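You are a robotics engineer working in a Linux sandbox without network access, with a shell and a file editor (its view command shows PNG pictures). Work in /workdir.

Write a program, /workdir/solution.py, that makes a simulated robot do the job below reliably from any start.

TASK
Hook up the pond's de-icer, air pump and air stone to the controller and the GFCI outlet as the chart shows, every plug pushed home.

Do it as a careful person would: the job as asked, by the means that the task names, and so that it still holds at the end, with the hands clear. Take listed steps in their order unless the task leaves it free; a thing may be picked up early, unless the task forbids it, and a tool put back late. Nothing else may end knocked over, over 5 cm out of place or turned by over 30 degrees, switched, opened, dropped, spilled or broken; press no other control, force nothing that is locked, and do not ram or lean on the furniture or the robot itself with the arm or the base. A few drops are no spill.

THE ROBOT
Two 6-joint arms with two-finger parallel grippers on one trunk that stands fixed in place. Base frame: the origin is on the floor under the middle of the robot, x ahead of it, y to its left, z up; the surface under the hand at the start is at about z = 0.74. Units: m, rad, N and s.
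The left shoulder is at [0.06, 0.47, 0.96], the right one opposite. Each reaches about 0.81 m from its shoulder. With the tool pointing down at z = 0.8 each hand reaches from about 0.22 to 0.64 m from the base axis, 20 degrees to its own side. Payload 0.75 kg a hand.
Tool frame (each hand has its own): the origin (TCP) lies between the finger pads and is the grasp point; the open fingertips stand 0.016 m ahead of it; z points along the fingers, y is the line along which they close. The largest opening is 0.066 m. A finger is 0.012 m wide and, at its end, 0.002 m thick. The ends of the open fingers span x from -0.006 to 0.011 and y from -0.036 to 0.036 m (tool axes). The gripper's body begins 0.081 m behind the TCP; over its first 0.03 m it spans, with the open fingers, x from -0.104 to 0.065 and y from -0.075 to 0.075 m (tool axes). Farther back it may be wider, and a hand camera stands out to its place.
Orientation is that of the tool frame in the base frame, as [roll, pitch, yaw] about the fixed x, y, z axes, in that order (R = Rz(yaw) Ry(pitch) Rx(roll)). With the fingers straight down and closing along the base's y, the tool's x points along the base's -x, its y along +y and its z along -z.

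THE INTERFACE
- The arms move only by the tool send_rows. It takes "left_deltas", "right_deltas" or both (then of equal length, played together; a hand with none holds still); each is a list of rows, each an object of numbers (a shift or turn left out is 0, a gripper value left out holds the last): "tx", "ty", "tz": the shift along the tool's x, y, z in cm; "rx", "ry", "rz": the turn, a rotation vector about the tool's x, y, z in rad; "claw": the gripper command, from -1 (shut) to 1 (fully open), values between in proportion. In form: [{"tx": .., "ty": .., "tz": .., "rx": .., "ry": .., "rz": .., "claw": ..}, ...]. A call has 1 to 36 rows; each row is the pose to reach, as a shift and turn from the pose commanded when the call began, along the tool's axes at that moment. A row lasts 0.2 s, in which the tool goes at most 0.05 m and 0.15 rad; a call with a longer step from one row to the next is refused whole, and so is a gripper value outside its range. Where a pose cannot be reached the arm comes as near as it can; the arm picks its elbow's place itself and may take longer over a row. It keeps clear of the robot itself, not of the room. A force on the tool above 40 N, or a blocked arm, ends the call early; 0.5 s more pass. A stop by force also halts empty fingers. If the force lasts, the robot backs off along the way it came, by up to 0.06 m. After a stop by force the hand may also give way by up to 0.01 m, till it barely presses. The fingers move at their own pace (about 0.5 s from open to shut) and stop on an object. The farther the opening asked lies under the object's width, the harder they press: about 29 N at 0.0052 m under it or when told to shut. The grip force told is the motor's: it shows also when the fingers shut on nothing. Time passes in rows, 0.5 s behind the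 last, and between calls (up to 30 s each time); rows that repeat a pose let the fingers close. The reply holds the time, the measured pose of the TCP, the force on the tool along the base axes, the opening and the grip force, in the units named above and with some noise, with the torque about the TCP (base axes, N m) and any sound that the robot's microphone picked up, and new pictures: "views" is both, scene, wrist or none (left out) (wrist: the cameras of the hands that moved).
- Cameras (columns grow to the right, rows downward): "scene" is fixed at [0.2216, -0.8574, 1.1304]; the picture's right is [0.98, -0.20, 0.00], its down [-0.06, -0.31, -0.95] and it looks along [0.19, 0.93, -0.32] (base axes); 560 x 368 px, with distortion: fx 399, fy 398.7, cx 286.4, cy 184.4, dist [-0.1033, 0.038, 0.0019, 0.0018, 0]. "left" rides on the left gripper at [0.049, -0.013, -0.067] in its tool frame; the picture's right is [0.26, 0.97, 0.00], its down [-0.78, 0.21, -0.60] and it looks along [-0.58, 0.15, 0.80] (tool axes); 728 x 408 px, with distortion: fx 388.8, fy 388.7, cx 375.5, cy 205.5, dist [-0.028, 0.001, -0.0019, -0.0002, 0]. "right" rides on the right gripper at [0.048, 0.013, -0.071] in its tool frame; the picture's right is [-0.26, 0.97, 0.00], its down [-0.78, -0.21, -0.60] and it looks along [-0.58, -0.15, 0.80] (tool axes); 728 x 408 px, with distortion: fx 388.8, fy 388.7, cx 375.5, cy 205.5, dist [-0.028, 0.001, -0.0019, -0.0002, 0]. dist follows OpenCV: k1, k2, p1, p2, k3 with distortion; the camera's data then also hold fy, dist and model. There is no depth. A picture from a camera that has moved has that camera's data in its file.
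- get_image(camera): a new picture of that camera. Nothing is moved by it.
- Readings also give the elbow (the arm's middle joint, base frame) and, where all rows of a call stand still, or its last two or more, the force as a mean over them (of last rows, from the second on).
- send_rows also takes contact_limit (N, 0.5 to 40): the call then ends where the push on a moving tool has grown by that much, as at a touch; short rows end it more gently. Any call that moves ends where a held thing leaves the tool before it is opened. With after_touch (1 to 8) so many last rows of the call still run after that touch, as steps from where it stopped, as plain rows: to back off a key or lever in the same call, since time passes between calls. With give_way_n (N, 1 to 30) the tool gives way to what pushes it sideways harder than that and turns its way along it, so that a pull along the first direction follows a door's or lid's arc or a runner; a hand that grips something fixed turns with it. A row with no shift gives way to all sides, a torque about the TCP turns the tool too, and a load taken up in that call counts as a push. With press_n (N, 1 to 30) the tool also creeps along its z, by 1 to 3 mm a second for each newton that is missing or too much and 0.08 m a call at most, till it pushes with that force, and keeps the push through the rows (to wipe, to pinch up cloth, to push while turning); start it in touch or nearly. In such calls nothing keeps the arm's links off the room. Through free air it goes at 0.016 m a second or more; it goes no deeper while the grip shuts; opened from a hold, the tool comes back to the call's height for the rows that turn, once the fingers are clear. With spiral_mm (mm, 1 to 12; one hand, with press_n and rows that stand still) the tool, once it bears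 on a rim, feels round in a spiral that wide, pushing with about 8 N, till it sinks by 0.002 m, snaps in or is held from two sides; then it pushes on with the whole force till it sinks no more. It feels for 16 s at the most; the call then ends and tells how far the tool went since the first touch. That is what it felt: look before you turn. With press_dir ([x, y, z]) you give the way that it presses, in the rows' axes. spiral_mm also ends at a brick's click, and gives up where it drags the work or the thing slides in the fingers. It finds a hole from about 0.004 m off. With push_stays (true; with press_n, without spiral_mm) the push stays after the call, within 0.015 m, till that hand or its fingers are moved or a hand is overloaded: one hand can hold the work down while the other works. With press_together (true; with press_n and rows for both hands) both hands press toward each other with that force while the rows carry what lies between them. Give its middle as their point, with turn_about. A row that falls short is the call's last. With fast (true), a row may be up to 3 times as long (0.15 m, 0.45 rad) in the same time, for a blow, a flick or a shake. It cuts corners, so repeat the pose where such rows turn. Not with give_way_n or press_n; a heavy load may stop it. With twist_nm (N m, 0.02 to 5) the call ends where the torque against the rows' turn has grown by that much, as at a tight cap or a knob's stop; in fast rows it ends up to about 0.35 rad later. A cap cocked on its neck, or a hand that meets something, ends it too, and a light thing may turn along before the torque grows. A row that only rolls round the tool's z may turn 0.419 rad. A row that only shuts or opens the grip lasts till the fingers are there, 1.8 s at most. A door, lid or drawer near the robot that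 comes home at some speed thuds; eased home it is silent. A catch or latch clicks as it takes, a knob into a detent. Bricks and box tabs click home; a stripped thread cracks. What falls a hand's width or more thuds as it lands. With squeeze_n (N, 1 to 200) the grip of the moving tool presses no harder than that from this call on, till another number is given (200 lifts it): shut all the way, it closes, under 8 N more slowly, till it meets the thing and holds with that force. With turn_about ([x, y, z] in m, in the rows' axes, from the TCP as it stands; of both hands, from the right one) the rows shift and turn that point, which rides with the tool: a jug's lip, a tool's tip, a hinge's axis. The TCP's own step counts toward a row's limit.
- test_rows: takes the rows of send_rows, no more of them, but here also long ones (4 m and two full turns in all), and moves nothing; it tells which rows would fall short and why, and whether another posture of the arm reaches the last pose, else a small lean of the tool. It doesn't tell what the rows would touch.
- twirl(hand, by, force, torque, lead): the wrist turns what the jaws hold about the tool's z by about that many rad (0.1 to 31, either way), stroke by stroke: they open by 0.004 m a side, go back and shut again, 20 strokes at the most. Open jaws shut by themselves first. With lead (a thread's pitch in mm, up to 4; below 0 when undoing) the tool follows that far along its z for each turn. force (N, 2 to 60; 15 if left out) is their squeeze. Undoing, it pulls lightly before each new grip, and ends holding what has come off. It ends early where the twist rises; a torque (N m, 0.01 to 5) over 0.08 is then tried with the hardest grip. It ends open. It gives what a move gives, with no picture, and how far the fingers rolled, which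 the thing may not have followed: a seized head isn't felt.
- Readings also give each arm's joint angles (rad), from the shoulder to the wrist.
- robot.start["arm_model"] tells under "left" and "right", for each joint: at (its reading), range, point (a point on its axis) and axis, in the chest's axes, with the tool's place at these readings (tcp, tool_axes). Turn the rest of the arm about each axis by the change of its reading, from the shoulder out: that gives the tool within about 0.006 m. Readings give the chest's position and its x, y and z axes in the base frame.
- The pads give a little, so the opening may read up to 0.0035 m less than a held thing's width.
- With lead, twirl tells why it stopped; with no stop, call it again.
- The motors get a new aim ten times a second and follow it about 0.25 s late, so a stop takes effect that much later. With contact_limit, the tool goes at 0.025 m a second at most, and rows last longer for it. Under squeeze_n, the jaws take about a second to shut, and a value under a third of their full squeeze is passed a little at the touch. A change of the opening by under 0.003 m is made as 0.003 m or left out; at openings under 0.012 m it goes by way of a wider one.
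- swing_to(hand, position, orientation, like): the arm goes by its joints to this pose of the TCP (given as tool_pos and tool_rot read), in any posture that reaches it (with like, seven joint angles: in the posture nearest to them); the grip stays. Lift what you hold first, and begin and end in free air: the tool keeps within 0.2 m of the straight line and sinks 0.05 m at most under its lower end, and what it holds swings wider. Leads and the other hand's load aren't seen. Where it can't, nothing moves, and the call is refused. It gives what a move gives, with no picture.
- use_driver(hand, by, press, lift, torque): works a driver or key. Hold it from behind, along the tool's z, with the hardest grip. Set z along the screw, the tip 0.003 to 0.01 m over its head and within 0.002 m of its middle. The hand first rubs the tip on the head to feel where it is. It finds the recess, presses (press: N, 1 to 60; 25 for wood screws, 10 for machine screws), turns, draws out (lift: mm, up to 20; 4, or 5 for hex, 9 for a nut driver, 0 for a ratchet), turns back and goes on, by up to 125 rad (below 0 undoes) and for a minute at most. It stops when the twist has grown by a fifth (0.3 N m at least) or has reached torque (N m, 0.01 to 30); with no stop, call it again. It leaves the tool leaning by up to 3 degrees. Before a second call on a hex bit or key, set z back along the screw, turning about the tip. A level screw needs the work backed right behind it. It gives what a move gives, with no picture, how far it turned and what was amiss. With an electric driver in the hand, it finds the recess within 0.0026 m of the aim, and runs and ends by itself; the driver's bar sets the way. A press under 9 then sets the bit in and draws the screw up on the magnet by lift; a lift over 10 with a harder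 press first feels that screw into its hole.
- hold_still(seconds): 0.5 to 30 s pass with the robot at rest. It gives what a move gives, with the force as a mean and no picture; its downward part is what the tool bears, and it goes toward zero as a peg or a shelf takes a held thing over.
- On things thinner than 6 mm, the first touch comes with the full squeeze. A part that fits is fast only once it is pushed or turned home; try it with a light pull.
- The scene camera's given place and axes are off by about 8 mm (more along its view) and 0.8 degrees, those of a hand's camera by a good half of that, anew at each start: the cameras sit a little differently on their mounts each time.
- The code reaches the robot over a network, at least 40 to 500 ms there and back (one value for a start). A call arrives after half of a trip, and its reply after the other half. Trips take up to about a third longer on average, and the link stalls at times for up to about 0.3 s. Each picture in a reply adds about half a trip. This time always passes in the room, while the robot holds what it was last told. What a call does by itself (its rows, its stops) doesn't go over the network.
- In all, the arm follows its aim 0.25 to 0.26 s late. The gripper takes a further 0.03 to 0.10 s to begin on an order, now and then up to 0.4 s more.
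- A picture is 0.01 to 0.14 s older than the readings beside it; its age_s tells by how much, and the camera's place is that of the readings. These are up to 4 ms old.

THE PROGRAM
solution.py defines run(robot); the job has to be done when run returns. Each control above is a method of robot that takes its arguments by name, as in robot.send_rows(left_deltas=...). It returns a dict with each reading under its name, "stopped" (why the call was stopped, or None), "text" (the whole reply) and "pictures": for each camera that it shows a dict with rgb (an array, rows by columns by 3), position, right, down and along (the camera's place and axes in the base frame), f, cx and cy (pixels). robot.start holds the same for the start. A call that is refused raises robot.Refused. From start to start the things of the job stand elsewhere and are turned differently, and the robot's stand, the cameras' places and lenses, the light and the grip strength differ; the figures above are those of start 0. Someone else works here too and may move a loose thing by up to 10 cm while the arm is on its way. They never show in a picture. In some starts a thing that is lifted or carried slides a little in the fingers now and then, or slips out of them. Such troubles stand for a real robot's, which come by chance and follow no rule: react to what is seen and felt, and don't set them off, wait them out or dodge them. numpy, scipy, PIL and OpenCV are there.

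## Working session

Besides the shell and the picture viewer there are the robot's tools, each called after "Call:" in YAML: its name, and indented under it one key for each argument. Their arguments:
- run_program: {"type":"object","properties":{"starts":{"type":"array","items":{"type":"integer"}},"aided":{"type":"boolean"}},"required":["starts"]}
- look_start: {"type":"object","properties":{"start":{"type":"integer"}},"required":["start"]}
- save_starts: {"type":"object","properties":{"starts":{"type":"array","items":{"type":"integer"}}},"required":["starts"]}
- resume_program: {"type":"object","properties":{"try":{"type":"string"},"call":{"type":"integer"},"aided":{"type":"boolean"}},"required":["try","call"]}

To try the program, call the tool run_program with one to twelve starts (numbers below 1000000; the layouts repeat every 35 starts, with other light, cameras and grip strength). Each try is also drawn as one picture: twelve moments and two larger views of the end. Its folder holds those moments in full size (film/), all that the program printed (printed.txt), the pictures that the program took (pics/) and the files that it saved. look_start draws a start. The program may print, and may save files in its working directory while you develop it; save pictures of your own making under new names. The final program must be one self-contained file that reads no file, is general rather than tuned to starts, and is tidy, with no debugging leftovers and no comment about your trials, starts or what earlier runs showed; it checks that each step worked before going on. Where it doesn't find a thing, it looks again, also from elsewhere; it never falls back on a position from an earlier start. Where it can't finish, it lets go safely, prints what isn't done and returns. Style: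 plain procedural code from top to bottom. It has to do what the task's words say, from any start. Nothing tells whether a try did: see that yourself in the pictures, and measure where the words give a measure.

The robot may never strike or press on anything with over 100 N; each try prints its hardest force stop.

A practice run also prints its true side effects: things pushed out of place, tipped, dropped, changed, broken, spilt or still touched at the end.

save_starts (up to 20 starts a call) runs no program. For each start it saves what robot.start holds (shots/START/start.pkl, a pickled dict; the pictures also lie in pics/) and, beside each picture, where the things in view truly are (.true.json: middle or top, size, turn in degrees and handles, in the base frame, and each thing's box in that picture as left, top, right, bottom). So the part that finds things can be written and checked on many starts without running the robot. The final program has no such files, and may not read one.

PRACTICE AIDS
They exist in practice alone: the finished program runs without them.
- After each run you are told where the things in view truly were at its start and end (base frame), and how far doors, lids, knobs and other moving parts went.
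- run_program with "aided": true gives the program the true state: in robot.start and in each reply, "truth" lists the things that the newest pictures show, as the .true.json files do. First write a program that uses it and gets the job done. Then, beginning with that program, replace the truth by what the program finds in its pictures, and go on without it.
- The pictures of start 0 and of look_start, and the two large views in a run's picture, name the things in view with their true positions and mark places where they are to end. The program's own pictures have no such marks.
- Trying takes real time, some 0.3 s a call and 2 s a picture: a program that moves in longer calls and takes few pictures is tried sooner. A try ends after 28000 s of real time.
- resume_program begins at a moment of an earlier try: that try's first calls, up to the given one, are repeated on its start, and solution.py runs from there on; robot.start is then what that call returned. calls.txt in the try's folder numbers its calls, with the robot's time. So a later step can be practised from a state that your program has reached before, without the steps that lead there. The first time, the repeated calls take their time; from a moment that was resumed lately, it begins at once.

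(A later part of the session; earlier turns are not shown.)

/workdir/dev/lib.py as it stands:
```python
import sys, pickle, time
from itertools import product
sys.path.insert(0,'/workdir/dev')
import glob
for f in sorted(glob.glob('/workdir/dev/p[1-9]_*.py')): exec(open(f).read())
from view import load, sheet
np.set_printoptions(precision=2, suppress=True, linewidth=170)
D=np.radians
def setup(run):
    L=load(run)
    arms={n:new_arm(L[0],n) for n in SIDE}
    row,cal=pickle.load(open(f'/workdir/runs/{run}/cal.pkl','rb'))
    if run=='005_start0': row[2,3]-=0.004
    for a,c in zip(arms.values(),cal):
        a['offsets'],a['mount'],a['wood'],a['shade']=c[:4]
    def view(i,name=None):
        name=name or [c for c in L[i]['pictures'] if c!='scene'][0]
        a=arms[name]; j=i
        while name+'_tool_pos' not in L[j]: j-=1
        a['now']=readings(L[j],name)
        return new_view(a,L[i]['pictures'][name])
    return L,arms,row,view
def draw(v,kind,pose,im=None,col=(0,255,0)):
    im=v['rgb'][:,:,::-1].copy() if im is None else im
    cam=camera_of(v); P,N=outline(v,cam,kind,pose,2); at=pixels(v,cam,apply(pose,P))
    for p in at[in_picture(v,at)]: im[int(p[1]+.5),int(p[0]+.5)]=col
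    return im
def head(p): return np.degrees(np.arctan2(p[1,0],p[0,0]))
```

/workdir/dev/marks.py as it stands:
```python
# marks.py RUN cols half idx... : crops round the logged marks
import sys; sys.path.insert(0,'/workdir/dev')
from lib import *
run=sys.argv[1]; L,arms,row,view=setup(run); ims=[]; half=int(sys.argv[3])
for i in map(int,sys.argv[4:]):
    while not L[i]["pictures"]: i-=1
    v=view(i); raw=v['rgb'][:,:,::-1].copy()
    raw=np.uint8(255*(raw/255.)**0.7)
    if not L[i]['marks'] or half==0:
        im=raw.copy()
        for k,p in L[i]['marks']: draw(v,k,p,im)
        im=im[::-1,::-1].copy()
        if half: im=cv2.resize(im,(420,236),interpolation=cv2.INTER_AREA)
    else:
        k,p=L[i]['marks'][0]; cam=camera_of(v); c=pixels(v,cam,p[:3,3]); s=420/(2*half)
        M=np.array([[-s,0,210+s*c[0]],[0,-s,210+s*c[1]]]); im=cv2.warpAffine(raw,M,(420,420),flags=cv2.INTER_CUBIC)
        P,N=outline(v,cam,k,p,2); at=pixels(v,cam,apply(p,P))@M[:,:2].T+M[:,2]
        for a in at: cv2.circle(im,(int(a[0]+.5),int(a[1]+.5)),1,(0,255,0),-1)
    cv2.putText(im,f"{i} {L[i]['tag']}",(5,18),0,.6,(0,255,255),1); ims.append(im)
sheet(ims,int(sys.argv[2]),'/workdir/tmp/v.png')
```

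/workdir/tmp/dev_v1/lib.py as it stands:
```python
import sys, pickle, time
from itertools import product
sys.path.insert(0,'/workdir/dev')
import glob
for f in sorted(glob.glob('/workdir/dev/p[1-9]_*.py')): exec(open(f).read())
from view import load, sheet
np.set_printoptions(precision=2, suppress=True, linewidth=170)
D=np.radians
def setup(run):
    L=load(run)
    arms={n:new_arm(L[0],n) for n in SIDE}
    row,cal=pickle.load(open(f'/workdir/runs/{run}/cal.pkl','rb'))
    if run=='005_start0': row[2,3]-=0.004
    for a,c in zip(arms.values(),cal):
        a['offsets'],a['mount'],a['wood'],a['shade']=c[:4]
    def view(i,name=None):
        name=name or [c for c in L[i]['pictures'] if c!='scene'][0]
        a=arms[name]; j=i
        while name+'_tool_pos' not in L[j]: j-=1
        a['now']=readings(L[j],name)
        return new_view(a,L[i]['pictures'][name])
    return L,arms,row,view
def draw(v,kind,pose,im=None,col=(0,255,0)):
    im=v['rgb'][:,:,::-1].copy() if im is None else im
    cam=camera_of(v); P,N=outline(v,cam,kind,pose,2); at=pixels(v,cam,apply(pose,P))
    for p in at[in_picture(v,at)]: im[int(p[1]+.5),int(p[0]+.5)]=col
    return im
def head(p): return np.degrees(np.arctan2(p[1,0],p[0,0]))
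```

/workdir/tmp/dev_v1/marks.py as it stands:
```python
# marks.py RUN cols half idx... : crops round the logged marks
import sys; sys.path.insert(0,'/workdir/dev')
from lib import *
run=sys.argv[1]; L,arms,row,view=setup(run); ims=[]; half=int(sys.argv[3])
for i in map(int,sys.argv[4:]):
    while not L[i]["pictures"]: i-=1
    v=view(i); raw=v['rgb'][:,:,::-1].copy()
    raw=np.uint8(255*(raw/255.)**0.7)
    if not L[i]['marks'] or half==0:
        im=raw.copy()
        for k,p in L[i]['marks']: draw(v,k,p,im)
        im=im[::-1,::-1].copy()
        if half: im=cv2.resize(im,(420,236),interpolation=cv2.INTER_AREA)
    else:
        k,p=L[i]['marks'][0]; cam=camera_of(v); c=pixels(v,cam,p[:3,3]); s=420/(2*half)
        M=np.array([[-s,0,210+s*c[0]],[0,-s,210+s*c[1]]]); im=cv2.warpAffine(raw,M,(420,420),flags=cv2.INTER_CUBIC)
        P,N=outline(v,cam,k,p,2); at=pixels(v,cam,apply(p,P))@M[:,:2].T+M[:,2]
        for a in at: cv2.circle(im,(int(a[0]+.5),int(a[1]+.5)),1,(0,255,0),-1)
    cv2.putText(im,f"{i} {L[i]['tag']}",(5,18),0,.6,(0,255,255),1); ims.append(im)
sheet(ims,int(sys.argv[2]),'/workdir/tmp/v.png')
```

View /workdir/tmp/v.png

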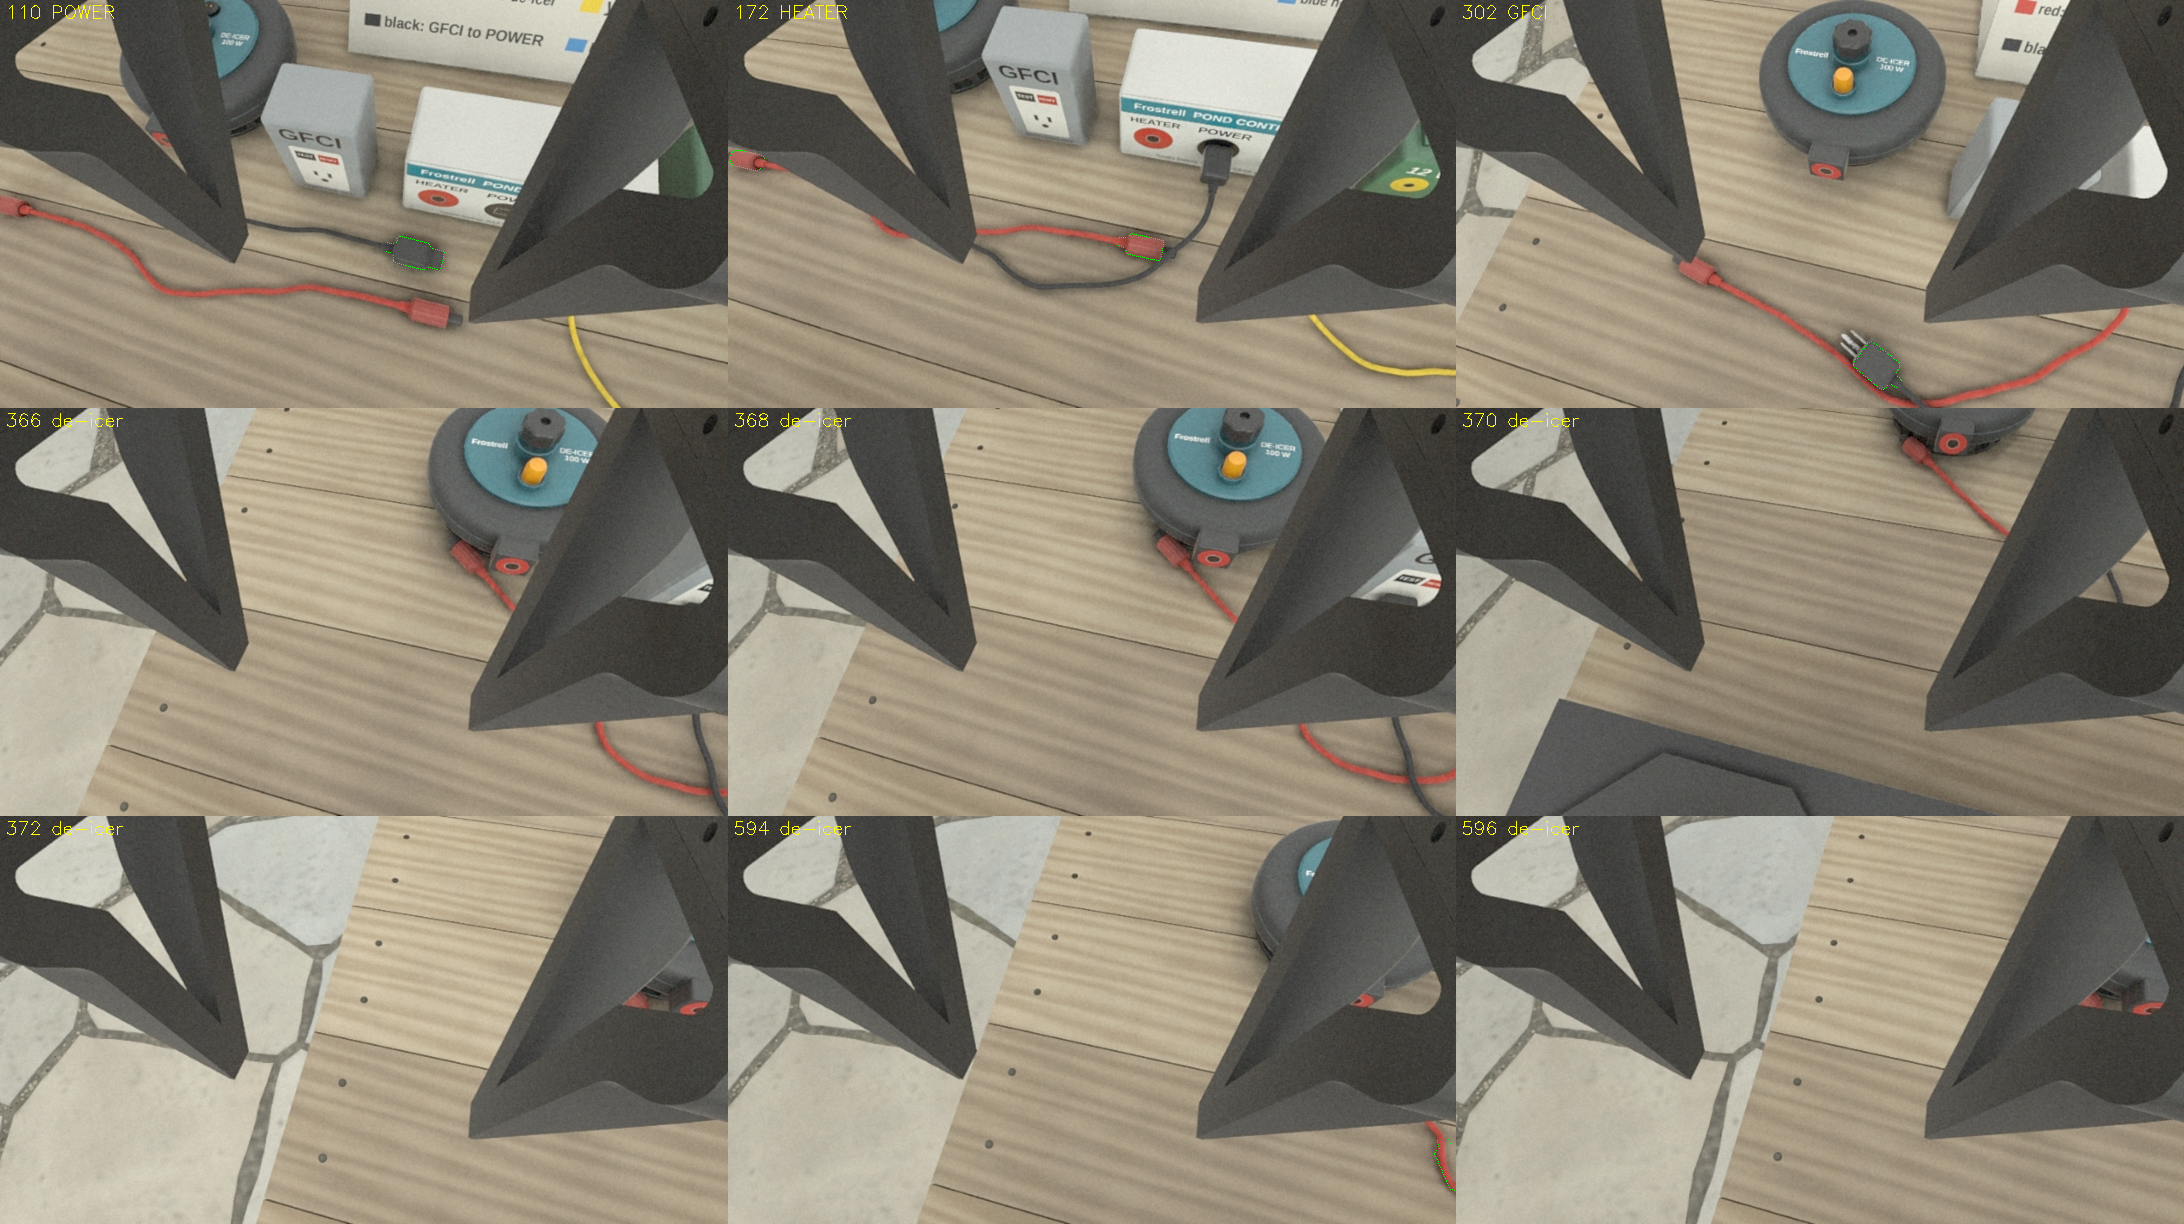

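```bash
cd /workdir; for s in 1 2; do echo "#### $s"; grep -v -E "creep|in hand|sees (left|right) \[\]|grip 0|aim " runs/012_start$s/notes.txt | cut -c1-200; done
```

```text
#### 1
  44 cal [510.   53.8 737. ] h0 p0.0 [20, 19] [(array([ 1.3,  0.5,  0. , -4.3, -1.7,  0.4]), array([ 54.3, -12. , -79.2])), (array([-1.3,  0. , -0. ,  4.5, -1.9,  1. ]), array([ 53.1,  12.8, -69.8]))]
  44   loose HEATER [335.3 -21.6 745.6] h-96 p-0.1
  44   loose de-icer [382.7 405.7 745.2] h83 p-0.1
  44   loose POWER [335.7  77.  746.2] h-107 p0.0
  44   loose GFCI [446.6 424.5 749.1] h74 p-0.0
  44   loose PUMP [440.1  73.2 743.3] h96 p-0.0
  44   loose 12 V [ 472.2 -255.9  743.3] h-85 p-0.0
  44   loose AIR [214.6  45.9 744.8] h107 p0.0
  44   loose stone [ 315.5 -279.7  745. ] h-73 p-0.0
  44 == PUMP t=64.4
  46   sees left ['1.00 [439.7  73.  743.5] h96 p-0.1', '1.00 [439.7  73.  743.5] h96 p-0.1']
  46   direct 6.7 right tilt25 lean-15 along-3 c1.7
  49   hover 1.00 [440.6  75.1 742.2] h95 p-0.7 moved [ 0.9  2.1 -1.3]
  77   drive 2:-6.9 4:-6.6 6:-5.8 end (-5.8,0.3,0.1) F (-10.2,-5.4,1.2) 
  81   drive 8:-5.2 10:-4.7 12:-4.6 14:-3.7 end (-3.7,0.8,-0.2) F (-20.3,-7.2,0.5) 
  86   gap PUMP None 0.25(-14.0,0.0,0.0) share0.43
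  92   sees left ['0.88 [505.7  -8.1 743.8] h-174 p-0.1']
  92   direct inf None
  92   rest inf None None
  92 => FAILED PUMP
  92 == POWER t=151.1
  94   sees left ['0.87 [336.5  76.5 746.1] h-108 p0.0', '0.87 [336.5  76.4 746.1] h-108 p0.0']
  94   direct 4.3 left tilt20 lean0 along-3 c0.0
  96   hover 0.96 [335.3  75.8 746.8] h-108 p-0.1 moved [-1.2 -0.6  0.8]
 124   drive 2:-11.6 4:-11.4 6:-11.3 end (-11.3,-0.8,-1.6) F (-7.8,0.3,5.9) 
 140   drive 2:-11.9 4:-11.9 6:-11.8 end (-11.8,-0.9,-0.1) F (-10.8,5.2,3.4) 
 157   drive 2:-11.7 4:-11.6 6:-9.6 6:-9.2 end (-9.2,0.2,-0.1) F (-10.9,6.4,-1.1) 
 163   drive 8:-7.5 8:-6.4 8:-6.1 10:-5.8 12:-5.8 14:-5.2 end (-5.2,-0.4,-0.6) F (-18.1,4.6,-1.9) 
 169   gap POWER 4.4 0.63(-6.0,0.0,0.0) share0.66
 180   drive 8:-5.7 10:-5.6 12:-5.4 14:-2.3 end (-2.3,-0.8,-0.2) F (-12.0,0.9,-0.9) SNAP
 184 == HEATER t=266.9
 188   sees right ['1.00 [334.1 -22.9 745.9] h-96 p-0.0', '1.00 [334.1 -22.9 745.9] h-96 p-0.0']
 188   direct 3.7 left tilt20 lean0 along-3 c0.0
 191   hover 1.00 [334.6 -24.7 746.4] h-96 p-0.1 moved [ 0.6 -1.8  0.4]
 221   drive 2:-6.9 4:-6.2 6:-5.5 end (-5.5,0.0,0.1) F (-9.6,1.7,3.3) 
 225   drive 8:-5.1 10:-4.8 12:-3.9 14:-3.4 end (-3.4,-0.3,-0.6) F (-21.6,7.4,1.1) 
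 231   gap HEATER None 0.40(-5.0,0.0,0.0) share0.47
 234   sees left ['0.75 [390.3 495.4 745.3] h85 p-0.2', '0.75 [390.3 495.5 745.3] h85 p-0.2']
 240   sees left ['1.00 [389.5 493.1 745.2] h86 p-0.3', '1.00 [389.5 493.1 745.2] h86 p-0.3']
 250   sees left ['1.00 [389.4 491.8 745.8] h85 p-0.0', '1.00 [389.4 491.8 745.7] h85 p-0.0']
 252   sees left ['1.00 [389.7 492.  745.5] h85 p-0.0', '1.00 [389.7 492.  745.5] h85 p-0.0']
 252   direct 3.7 left tilt20 lean0 along-3 c0.0
 254   hover 1.00 [388.7 492.1 745.9] h86 p0.1 moved [-1.   0.1 -0.1]
 278   drive 2:-36.3 4:-36.3 6:-35.9 end (-35.9,1.8,-8.4) F (-5.0,-6.3,-8.2) 
 291   drive 2:-33.9 4:-33.8 6:-33.7 end (-33.7,-2.8,-11.5) F (-7.4,-4.1,-11.0) 
 304   drive 2:-34.5 4:-34.1 6:-34.1 end (-34.1,1.7,-9.8) F (-1.7,-11.1,-15.5) 
 317   drive 2:-31.6 4:-31.2 6:-31.2 end (-31.2,5.3,-7.9) F (1.1,-12.4,-16.3) 
 330   drive 2:-33.0 4:-33.7 6:-33.5 end (-33.5,-6.3,0.1) F (-6.9,-9.6,-1.8) 
 342   drive 2:-42.3 4:-41.0 end (-41.0,9.8,-6.9) F (-5.4,-5.2,-10.6) SNAP
 346   rest inf None None
 351   sees left ['1.00 [417.7 107.3 746.3] h-21 p0.0', '1.00 [417.7 107.3 746.3] h-21 p0.0']
 351   direct 3.7 left tilt20 lean0 along-3 c0.0
 353   hover 1.00 [415.7 106.4 751.7] h-21 p0.9 moved [-2.  -0.9  5.7]
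 370   rest 3.7 left  along0 c0.0 [384.8 108.3 746. ] h0 p0.0
 377   put down
 380   sees left ['1.00 [300.9  90.1 745.7] h-78 p-0.1', '1.00 [300.9  90.1 745.7] h-78 p-0.1']
 380   direct 3.8 left tilt20 lean-5 along-3 c0.1
 382   hover 1.00 [301.1  88.6 746.9] h-78 p-0.0 moved [ 0.3 -1.5  0.9]
 405   drive 2:-31.5 4:-31.3 6:-31.3 end (-31.3,0.5,-9.0) F (-4.2,-7.6,-9.4) 
 418   drive 2:-30.4 4:-30.2 6:-30.2 end (-30.2,0.9,-9.6) F (-5.9,-8.2,-13.0) 
 431   drive 2:-24.6 4:-24.6 6:-24.7 end (-24.7,-7.6,-2.7) F (-11.5,-3.6,1.3) 
 434   rest inf None None
 439   sees left ['1.00 [418.3 109.  746.6] h-29 p0.1', '1.00 [418.3 109.  746.6] h-29 p0.1']
 439   direct 3.7 left tilt20 lean0 along-3 c0.0
 441   hover 1.00 [415.5 108.8 752. ] h-29 p1.6 moved [-2.7 -0.2  6. ]
 458   rest 3.7 left  along0 c0.0 [384.8 108.3 746. ] h0 p0.0
 465   put down
 465 => FAILED HEATER
 465 == AIR t=647.0
 468   sees left ['1.00 [215.8  45.2 743.8] h107 p0.0', '1.00 [215.8  45.2 743.8] h107 p0.0']
 468   direct 4.3 right tilt20 lean15 along-3 c1.1
 471   hover 1.00 [214.7  46.4 745.4] h108 p0.3 moved [-1.2  1.2  0.9]
 500   drive 2:-9.0 4:-8.5 6:-8.4 end (-8.4,0.3,-0.4) F (-10.3,-3.9,0.1) 
 506   drive 8:-6.9 8:-5.7 8:-5.4 10:-5.2 12:-5.1 14:-4.9 end (-4.9,0.7,-0.5) F (-16.6,-0.8,-1.4) 
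 511   gap AIR 5.2 0.61(-9.0,0.0,0.0) share0.88
 525   drive 8:-7.0 10:-7.0 12:-7.0 14:-6.9 16:-6.7 18:-6.2 20:-2.5 end (-2.5,-0.1,0.7) F (-24.0,-2.7,1.3) SNAP
 529 == GFCI t=733.5
 533   sees left ['0.91 [364.  325.8 749. ] h120 p-0.0', '0.91 [364.  325.8 749. ] h120 p-0.0']
 533   direct 3.0 left tilt20 lean0 along-3 c0.0
 535   hover 0.99 [363.8 325.  750. ] h120 p-0.0 moved [-0.2 -0.8  1. ]
 568   drive 2:-13.9 4:-13.3 6:-11.7 6:-10.6 6:-9.4 6:-8.7 end (-8.7,-0.2,-0.6) F (-11.5,4.9,0.4) 
 574   drive 8:-7.6 8:-7.4 10:-7.0 12:-5.9 12:-5.8 14:-5.4 end (-5.4,-0.4,-0.8) F (-19.0,4.0,-0.6) 
 579   gap GFCI 6.1 0.91(-5.0,0.0,0.0) share0.94
 593   drive 8:-9.1 10:-9.0 12:-8.2 14:-8.1 16:-7.7 18:-5.4 18:-3.6 end (-3.6,-0.3,1.5) F (-23.0,5.0,2.3) SNAP
 597 == de-icer t=825.4
 614   sees left ['0.73 [282.4 111.5 745.3] h-81 p-0.2', '0.73 [282.4 111.5 745.3] h-81 p-0.2']
 616   sees left ['1.00 [283.6 110.8 745.2] h-82 p-0.1', '1.00 [283.6 110.8 745.2] h-82 p-0.1']
 616   direct 1.5 left tilt20 lean-5 along-3 c0.1
 618   hover 1.00 [282.6 107.7 746.7] h-82 p-0.1 moved [-1.  -3.2  0.7]
 647   drive 2:-4.8 4:-4.5 6:-4.0 end (-4.0,-0.3,-0.3) F (-12.4,2.9,1.9) 
 652   drive 8:-3.2 10:-2.8 12:-1.1 12:-0.3 14:1.5 end (1.5,-0.2,-0.7) F (-19.5,1.2,-1.8) SNAP
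 656 == 12 V t=905.0
 660   sees right ['0.99 [ 446.8 -240.9  744. ] h-55 p-0.0', '0.99 [ 446.8 -240.9  744. ] h-55 p-0.0']
 660   direct 3.7 right tilt20 lean0 along-3 c0.0
 662   hover 1.00 [ 447.9 -241.8  744.4] h-55 p-0.4 moved [ 1.1 -0.9  0.9]
 690   drive 2:-6.1 4:-5.8 6:-5.4 end (-5.4,0.4,-0.8) F (-11.7,-4.9,1.9) 
 694   drive 8:-4.9 10:-4.7 12:-4.3 14:-3.7 end (-3.7,0.5,-0.7) F (-18.0,-3.7,1.4) 
 699   gap 12 V 3.5 0.52(-6.0,0.0,0.0) share0.55
 711   drive 8:-4.8 10:-4.8 12:-4.6 14:-4.1 16:-0.9 end (-0.9,0.4,0.4) F (-20.0,-5.0,0.4) SNAP
 715 == stone t=980.7
 718   sees right ['0.75 [ 233.5 -200.8  745. ] h-130 p-0.1', '0.75 [ 233.5 -200.8  745. ] h-130 p-0.1']
 720   sees right ['1.00 [ 233.4 -201.2  745.5] h-130 p-0.1', '1.00 [ 233.4 -201.2  745.5] h-130 p-0.1']
 720   direct 3.5 right tilt20 lean-20 along-3 c1.4
 722   hover 1.00 [ 233.2 -202.5  746. ] h-130 p-0.3 moved [-0.2 -1.3  1.5]
 751   drive 2:-9.8 4:-8.9 6:-7.0 6:-6.6 end (-6.6,0.4,-0.5) F (-13.5,-2.9,2.5) 
 755   drive 8:-6.3 10:-6.1 12:-5.5 14:-5.1 end (-5.1,0.5,-0.4) F (-20.3,-1.6,0.5) 
 760   gap stone 4.8 0.60(-8.0,0.0,0.0) share1.00
 775   drive 8:-5.0 10:-4.9 12:-5.0 14:-4.9 16:-4.9 18:-4.4 20:-4.2 22:-0.2 end (-0.2,1.0,1.2) F (-27.3,-2.3,3.1) SNAP
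 783   gap de-icer -1.5 0.48(-1.0,0.0,0.0) share0.60
 786   gap GFCI -0.1 0.93(2.0,0.0,0.0) share0.99
 789   gap POWER 0.1 0.55(-1.0,0.0,0.0) share0.59
 793   gap 12 V -1.1 0.52(-2.0,0.0,0.0) share0.52
 796   gap AIR 0.4 0.53(-3.0,0.0,0.0) share0.68
 799   gap stone 2.4 0.50(-3.0,0.0,0.0) share0.81
 799 == PUMP t=1099.5
 802   sees right ['0.86 [506.2  -0.7 744. ] h-176 p-0.0']
 802   direct inf None
 802   rest inf None None
 802 => FAILED PUMP
 802 == HEATER t=1103.9
 805   sees left ['0.57 [471.6 115.2 745.9] h-40 p0.1']
 807   sees left ['0.77 [502.9 109.  747.2] h1 p-0.0']
 809   sees left ['0.81 [499.5  96.1 747.5] h-1 p-0.0', '0.42 [483.6  97.8 746.8] h163 p-0.0']
 809   direct 5.6 left tilt25 lean-15 along-3 c2.0
 811   hover 0.25 [498.9 105.9 749.3] h-0 p1.1 moved [-0.6  9.8  3.3]
 811   NOT picked
 814   sees left ['0.71 [504.3 110.9 746.5] h-178 p0.1', '0.66 [492.2 108.1 746.1] h-161 p0.0']
 816   sees left ['0.79 [497.9 112.2 747.6] h-2 p0.0']
 816   direct 4.5 left tilt25 lean-5 along-3 c0.9
 818   hover 0.34 [496.1 106.4 745.6] h-6 p-0.0 moved [-1.7 -5.8 -0.4]
 818   NOT picked
 821   sees left ['0.72 [504.3 109.9 746.6] h178 p0.1']
 823   sees left ['0.81 [498.  113.5 747.4] h-1 p0.0']
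 823   direct 4.5 left tilt25 lean-5 along-3 c0.9
 825   hover 0.33 [518.9 104.2 738.5] h19 p-1.7 moved [21.  -9.3 -7.5]
 825   NOT picked
 830   sees left ['0.64 [471.8 118.2 745.8] h-31 p0.0']
 832   sees left ['0.76 [502.5 108.8 747.6] h-2 p0.0']
 834   sees left ['0.80 [499.4  97.2 747.7] h-2 p0.0', '0.43 [483.   99.4 746.9] h168 p-0.1']
 834   direct 5.5 left tilt25 lean-15 along-3 c1.9
 836   hover 0.35 [519.9 103.8 738.9] h19 p-1.8 moved [20.5  6.6 -7.1]
 836   NOT picked
 839   sees left ['0.73 [505.5 111.4 746.5] h-179 p0.1']
 841   sees left ['0.78 [497.8 112.9 747.7] h-2 p0.0']
 841   direct 4.5 left tilt25 lean-5 along-3 c0.9
 843   hover 0.28 [496.4 106.4 746.7] h-6 p0.1 moved [-1.4 -6.5  0.7]
 843   NOT picked
 846   sees left ['0.74 [505.7 109.8 746.4] h-2 p-0.1']
 848   sees left ['0.80 [497.6 113.6 747.7] h-2 p0.0']
 848   direct 4.5 left tilt25 lean-5 along-3 c0.8
 850   hover 0.26 [495.8 106.1 747.8] h-7 p0.3 moved [-1.8 -7.5  1.8]
 850   NOT picked
 850 => FAILED HEATER
 853   gap de-icer -1.4 0.50(-1.0,0.0,0.0) share0.60
 856   gap GFCI -0.2 0.94(-0.0,0.0,0.0) share0.99
 859   gap POWER 0.2 0.54(-1.0,0.0,0.0) share0.60
 863   gap 12 V -1.1 0.52(-3.0,0.0,0.0) share0.56
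 866   gap AIR 2.9 0.52(-3.0,0.0,0.0) share0.73
 869   gap stone 2.6 0.52(-3.0,0.0,0.0) share0.78
 871 cpu 59
#### 2
  44 cal [551.5 153.2 740.5] h1 p0.0 [28, 14] [(array([-0.6, -0.1, -0. ,  1. ,  1.8, -1.3]), array([ 43.6,  -9.6, -72.9])), (array([ 1. ,  0.3, -0.4, -1.7, -0.2, -0.6]), array([ 41.6,  12.2, -63.1]))]
  44   loose HEATER [379.   45.5 749. ] h-94 p-0.0
  44   loose de-icer [409.9 474.1 749. ] h86 p-0.0
  44   loose POWER [515.  164.  749.6] h-92 p0.0
  44   loose GFCI [528.  528.2 752.5] h88 p0.0
  44   loose PUMP [512.4  79.7 746.5] h92 p0.0
  44   loose 12 V [ 523.6 -250.4  746.5] h-88 p0.0
  44   loose AIR [321.8  86.  748. ] h93 p-0.0
  44   loose stone [ 342.7 -254.1  747.7] h-87 p0.0
  44 == POWER t=62.0
  46   sees left ['0.99 [515.6 162.8 749.6] h-92 p-0.0', '0.99 [515.6 162.8 749.6] h-92 p-0.0']
  46   direct 8.3 left tilt20 lean20 along-3 c5.0
  48   hover 0.97 [514.7 163.1 749.3] h-92 p-0.3 moved [-0.9  0.3 -0.2]
  75   drive 2:-11.5 4:-11.4 6:-11.4 end (-11.4,-1.0,-1.3) F (-9.3,1.1,5.2) 
  93   drive 2:-10.3 2:-10.3 4:-8.9 4:-8.9 6:-8.8 end (-8.8,-0.2,-0.3) F (-11.1,2.5,-0.6) 
  99   drive 8:-7.7 8:-7.6 10:-7.0 12:-5.9 12:-5.7 14:-5.7 end (-5.7,0.4,-0.1) F (-21.8,5.0,2.2) 
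 104   gap POWER 5.9 0.53(-8.0,0.0,0.0) share0.62
 116   drive 8:-7.2 10:-7.1 12:-7.1 14:-6.7 16:-2.4 end (-2.4,0.5,1.3) F (-18.6,2.5,0.4) SNAP
 120 == PUMP t=174.8
 123   sees left ['1.00 [512.2  79.  746.8] h92 p0.0', '1.00 [512.2  79.  746.8] h92 p0.0']
 123   direct 9.6 left tilt15 lean-30 along-3 c5.1
 125   hover 1.00 [512.1  80.4 745.9] h92 p0.0 moved [-0.2  1.5 -1.1]
 153   drive 2:-6.9 4:-6.8 6:-5.7 6:-5.6 end (-5.6,0.0,-1.2) F (-10.6,3.8,1.3) 
 157   drive 8:-5.4 10:-4.9 12:-4.4 14:-0.1 end (-0.1,0.6,2.3) F (-11.7,-1.9,1.1) SNAP
 161 == HEATER t=228.9
 164   sees left ['1.00 [378.7  45.3 749.1] h-94 p-0.0', '1.00 [378.7  45.3 749.1] h-94 p-0.0']
 164   direct 2.7 left tilt20 lean0 along-3 c0.0
 166   hover 1.00 [378.9  44.4 748.6] h-94 p0.2 moved [ 0.2 -1.  -0.9]
 196   drive 2:-8.4 4:-7.1 4:-6.2 6:-5.7 end (-5.7,-0.4,-0.1) F (-9.7,1.4,1.3) 
 200   drive 8:-5.7 10:-5.3 12:-5.1 14:-4.5 end (-4.5,-0.4,-0.1) F (-16.9,1.7,-0.1) 
 206   gap HEATER 3.6 0.48(-5.0,0.0,0.0) share0.61
 219   drive 8:-5.3 10:-5.3 12:-5.3 14:-5.2 16:-3.0 16:-1.1 end (-1.1,0.7,1.3) F (-21.2,3.6,0.9) SNAP
 223 == AIR t=308.4
 226   sees left ['1.00 [322.3  85.8 748. ] h94 p-0.1', '1.00 [322.3  85.8 748. ] h94 p-0.1']
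 226   direct 4.8 right tilt25 lean0 along-3 c0.2
 229   hover 1.00 [322.3  85.4 746.9] h93 p-0.6 moved [-0.  -0.4 -1.1]
 259   drive 2:-11.5 4:-10.7 6:-9.0 6:-8.8 end (-8.8,0.4,-1.3) F (-7.8,-1.6,-1.0) 
 265   drive 8:-8.6 10:-6.4 10:-5.7 12:-4.7 12:-4.5 14:-4.2 end (-4.2,0.3,-0.7) F (-20.9,-7.0,-1.5) 
 270   gap AIR 4.8 0.62(-7.0,0.0,0.0) share0.84
 283   drive 8:-5.9 10:-5.7 12:-5.6 14:-5.2 16:-5.0 18:-2.2 end (-2.2,0.8,0.1) F (-15.4,2.7,-0.4) SNAP
 287 == GFCI t=394.4
 291   sees left ['0.92 [466.5 428.7 752.3] h65 p0.1', '0.92 [466.5 428.7 752.3] h65 p0.1']
 291   direct 2.1 left tilt20 lean0 along-3 c0.0
 293   hover 1.00 [464.9 429.9 752.6] h66 p-0.0 moved [-1.6  1.2  0.1]
 323   drive 2:-11.3 4:-10.3 4:-9.7 6:-8.9 end (-8.9,0.3,-0.4) F (-8.5,0.1,-1.0) 
 328   drive 8:-7.9 10:-6.4 10:-6.2 12:-5.4 14:-5.1 end (-5.1,0.4,-0.3) F (-15.2,1.2,-2.6) 
 333   gap GFCI 4.3 0.95(-2.0,0.0,0.0) share0.98
 347   drive 8:-5.6 8:-5.6 10:-5.5 12:-4.3 12:-3.9 14:-3.8 16:-2.5 end (-2.5,0.2,-0.3) F (-18.3,0.8,-0.1) SNAP
 351 == de-icer t=474.3
 354   sees left ['1.00 [407.2 488.7 749.1] h72 p-0.0', '1.00 [407.2 488.7 749.1] h72 p-0.0']
 354   direct 0.5 left tilt15 lean0 along-3 c0.2
 356   hover 1.00 [406.5 489.4 749.4] h72 p0.1 moved [-0.7  0.8 -0.1]
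 386   drive 2:-3.7 4:-3.3 6:-3.0 end (-3.0,-0.1,-0.4) F (-16.6,-0.3,4.8) 
 389   drive 8:-2.5 10:-0.6 10:1.3 end (1.3,-0.2,-0.4) F (-20.0,-0.3,3.1) SNAP
 393 == 12 V t=526.6
 397   sees right ['1.00 [ 464.9 -142.5  746.6] h-65 p-0.0', '1.00 [ 464.9 -142.5  746.6] h-65 p-0.0']
 397   direct 6.9 right tilt25 lean5 along-3 c0.3
 399   hover 1.00 [ 464.5 -143.2  745.6] h-65 p0.0 moved [-0.4 -0.7 -1.4]
 422    !! {'stopped': 'stopped in row 2 (right hand): the held thing left the tool; the commanded pose is now the measured one'}
 422   drive 2:2.7 end (2.7,-8.4,-1.0) F (-4.0,-4.2,-0.1) 
 430   gap 12 V 11.1 0.80(-12.0,0.0,0.0) share0.80
 452   drive 8:-11.0 8:-10.8 10:-10.7 12:-10.7 14:-10.6 16:-10.3 18:-10.2 20:-9.9 22:-9.5 24:-9.2 26:-9.3 28:-8.8 30:-8.6 32:-8.4 34:-8.0 end (-8.0,-14.3,3.2) F (-25.5,11.5,-4.1) 
 457   gap 12 V None 0.30(-8.0,0.0,0.0) share0.78
 460   sees left ['0.89 [547.6  -2.2 747.3] h-169 p-0.0', '0.72 [546.2 109.1 746.7] h-176 p0.0']
 460   direct inf None
 460   rest inf None None
 460 => FAILED 12 V
 460 == stone t=618.7
 463   sees right ['0.73 [ 274.7 -107.3  747.8] h-128 p0.0', '0.73 [ 274.7 -107.3  747.8] h-128 p-0.0']
 465   sees right ['1.00 [ 273.4 -109.1  747.8] h-128 p-0.1', '1.00 [ 273.4 -109.1  747.8] h-128 p-0.1']
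 465   direct 4.1 right tilt20 lean15 along-3 c1.0
 468   hover 1.00 [ 273.4 -108.9  747.2] h-128 p-0.1 moved [-0.1  0.3 -0.8]
 498   drive 2:-9.3 4:-7.8 4:-6.6 4:-6.5 6:-5.9 end (-5.9,0.4,-0.4) F (-14.4,-4.3,1.2) 
 502   drive 8:-5.6 10:-4.9 12:-4.4 14:-3.6 end (-3.6,0.9,-0.4) F (-22.2,-5.6,0.6) 
 507   gap stone 3.9 0.50(-6.0,0.0,0.0) share0.65
 521   drive 8:-5.5 10:-5.4 12:-5.4 14:-5.3 16:-5.3 18:-3.6 18:-1.9 end (-1.9,0.9,0.6) F (-25.9,-4.4,0.6) SNAP
 529   gap de-icer -1.1 0.52(-0.0,0.0,0.0) share0.56
 532   gap GFCI -0.1 0.97(2.0,0.0,0.0) share0.99
 535   gap HEATER -0.5 0.44(-2.0,0.0,0.0) share0.53
 538   gap POWER 0.5 0.54(-2.0,0.0,0.0) share0.60
 541   gap PUMP -0.1 0.48(-4.0,0.0,0.0) share0.51
 545   gap AIR -0.2 0.57(-3.0,0.0,0.0) share0.68
 548   gap stone 1.1 0.46(-2.0,0.0,0.0) share0.60
 548 == 12 V t=751.5
 551   sees right ['0.68 [534.7 -33.8 746.3] h43 p-0.1']
 553   sees right ['0.60 [533.5 -33.2 746.1] h39 p-0.1']
 558   sees left ['0.79 [536.3 -34.9 746.4] h50 p-0.1']
 558   direct inf None
 558   rest inf None None
 558 => FAILED 12 V
 560   gap de-icer -1.1 0.51(-0.0,0.0,0.0) share0.54
 563   gap GFCI -0.6 0.96(2.0,0.0,0.0) share1.00
 566   gap HEATER -0.5 0.45(-2.0,0.0,0.0) share0.49
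 569   gap POWER 0.5 0.57(-2.0,0.0,0.0) share0.61
 572   gap PUMP -0.2 0.48(-3.0,0.0,0.0) share0.53
 576   gap AIR -0.0 0.56(-3.0,0.0,0.0) share0.64
 579   gap stone 1.3 0.48(-3.0,0.0,0.0) share0.50
 581 cpu 36
```

```bash
cd /workdir; awk '$1>=393 && $1<=460' runs/012_start2/notes.txt | cut -c1-220; OMP_NUM_THREADS=1 python dev/marks.py 012_start2 3 0 397 399 410 412 430 457 551 553 558
```

```text
 393 == 12 V t=526.6
 397   sees right ['1.00 [ 464.9 -142.5  746.6] h-65 p-0.0', '1.00 [ 464.9 -142.5  746.6] h-65 p-0.0']
 397   direct 6.9 right tilt25 lean5 along-3 c0.3
 399   hover 1.00 [ 464.5 -143.2  745.6] h-65 p0.0 moved [-0.4 -0.7 -1.4]
 405   creep (-20.0,-4.2,-2.4) (-18.6,-3.8,-3.5) (-13.3,-0.8,-0.5) (-12.2,-0.2,-0.3) (-11.4,1.8,0.0) (-6.1,3.8,1.7)
 406   grip 0.0111
 408   in hand [ 2.9 -0.3 19.9] tilt24.1 yaw-2.5 0.51(1.0,0.0,0.0) 0.94(-2.0,-6.0,-10.3) share0.76
 410   in hand [ 2.8 -0.4 20.3] tilt23.5 yaw-2.9 1.00(-1.0,0.0,0.0) 1.00(-1.0,-0.0,-0.0) share0.78
 410   aim [-0.3 -0.8]
 421   creep (-3.9,-0.1,0.4) (-2.3,0.6,0.9) (-0.3,0.3,0.0) (1.0,0.9,0.4) (1.2,0.8,0.0) (1.8,0.8,-2.7)
 422    !! {'stopped': 'stopped in row 2 (right hand): the held thing left the tool; the commanded pose is now the measured one'}
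 422   drive 2:2.7 end (2.7,-8.4,-1.0) F (-4.0,-4.2,-0.1) 
 430   gap 12 V 11.1 0.80(-12.0,0.0,0.0) share0.80
 436   creep (-18.1,4.3,-10.2) (-6.5,-0.1,-1.2) (-5.6,0.4,-1.0) (-0.8,-0.1,0.1) (0.2,-1.2,-0.6)
 437   grip 0.0067
 452   drive 8:-11.0 8:-10.8 10:-10.7 12:-10.7 14:-10.6 16:-10.3 18:-10.2 20:-9.9 22:-9.5 24:-9.2 26:-9.3 28:-8.8 30:-8.6 32:-8.4 34:-8.0 end (-8.0,-14.3,3.2) F (-25.5,11.5,-4.1) 
 457   gap 12 V None 0.30(-8.0,0.0,0.0) share0.78
 460   sees left ['0.89 [547.6  -2.2 747.3] h-169 p-0.0', '0.72 [546.2 109.1 746.7] h-176 p0.0']
 460   direct inf None
 460   rest inf None None
 460 => FAILED 12 V
 460 == stone t=618.7
```

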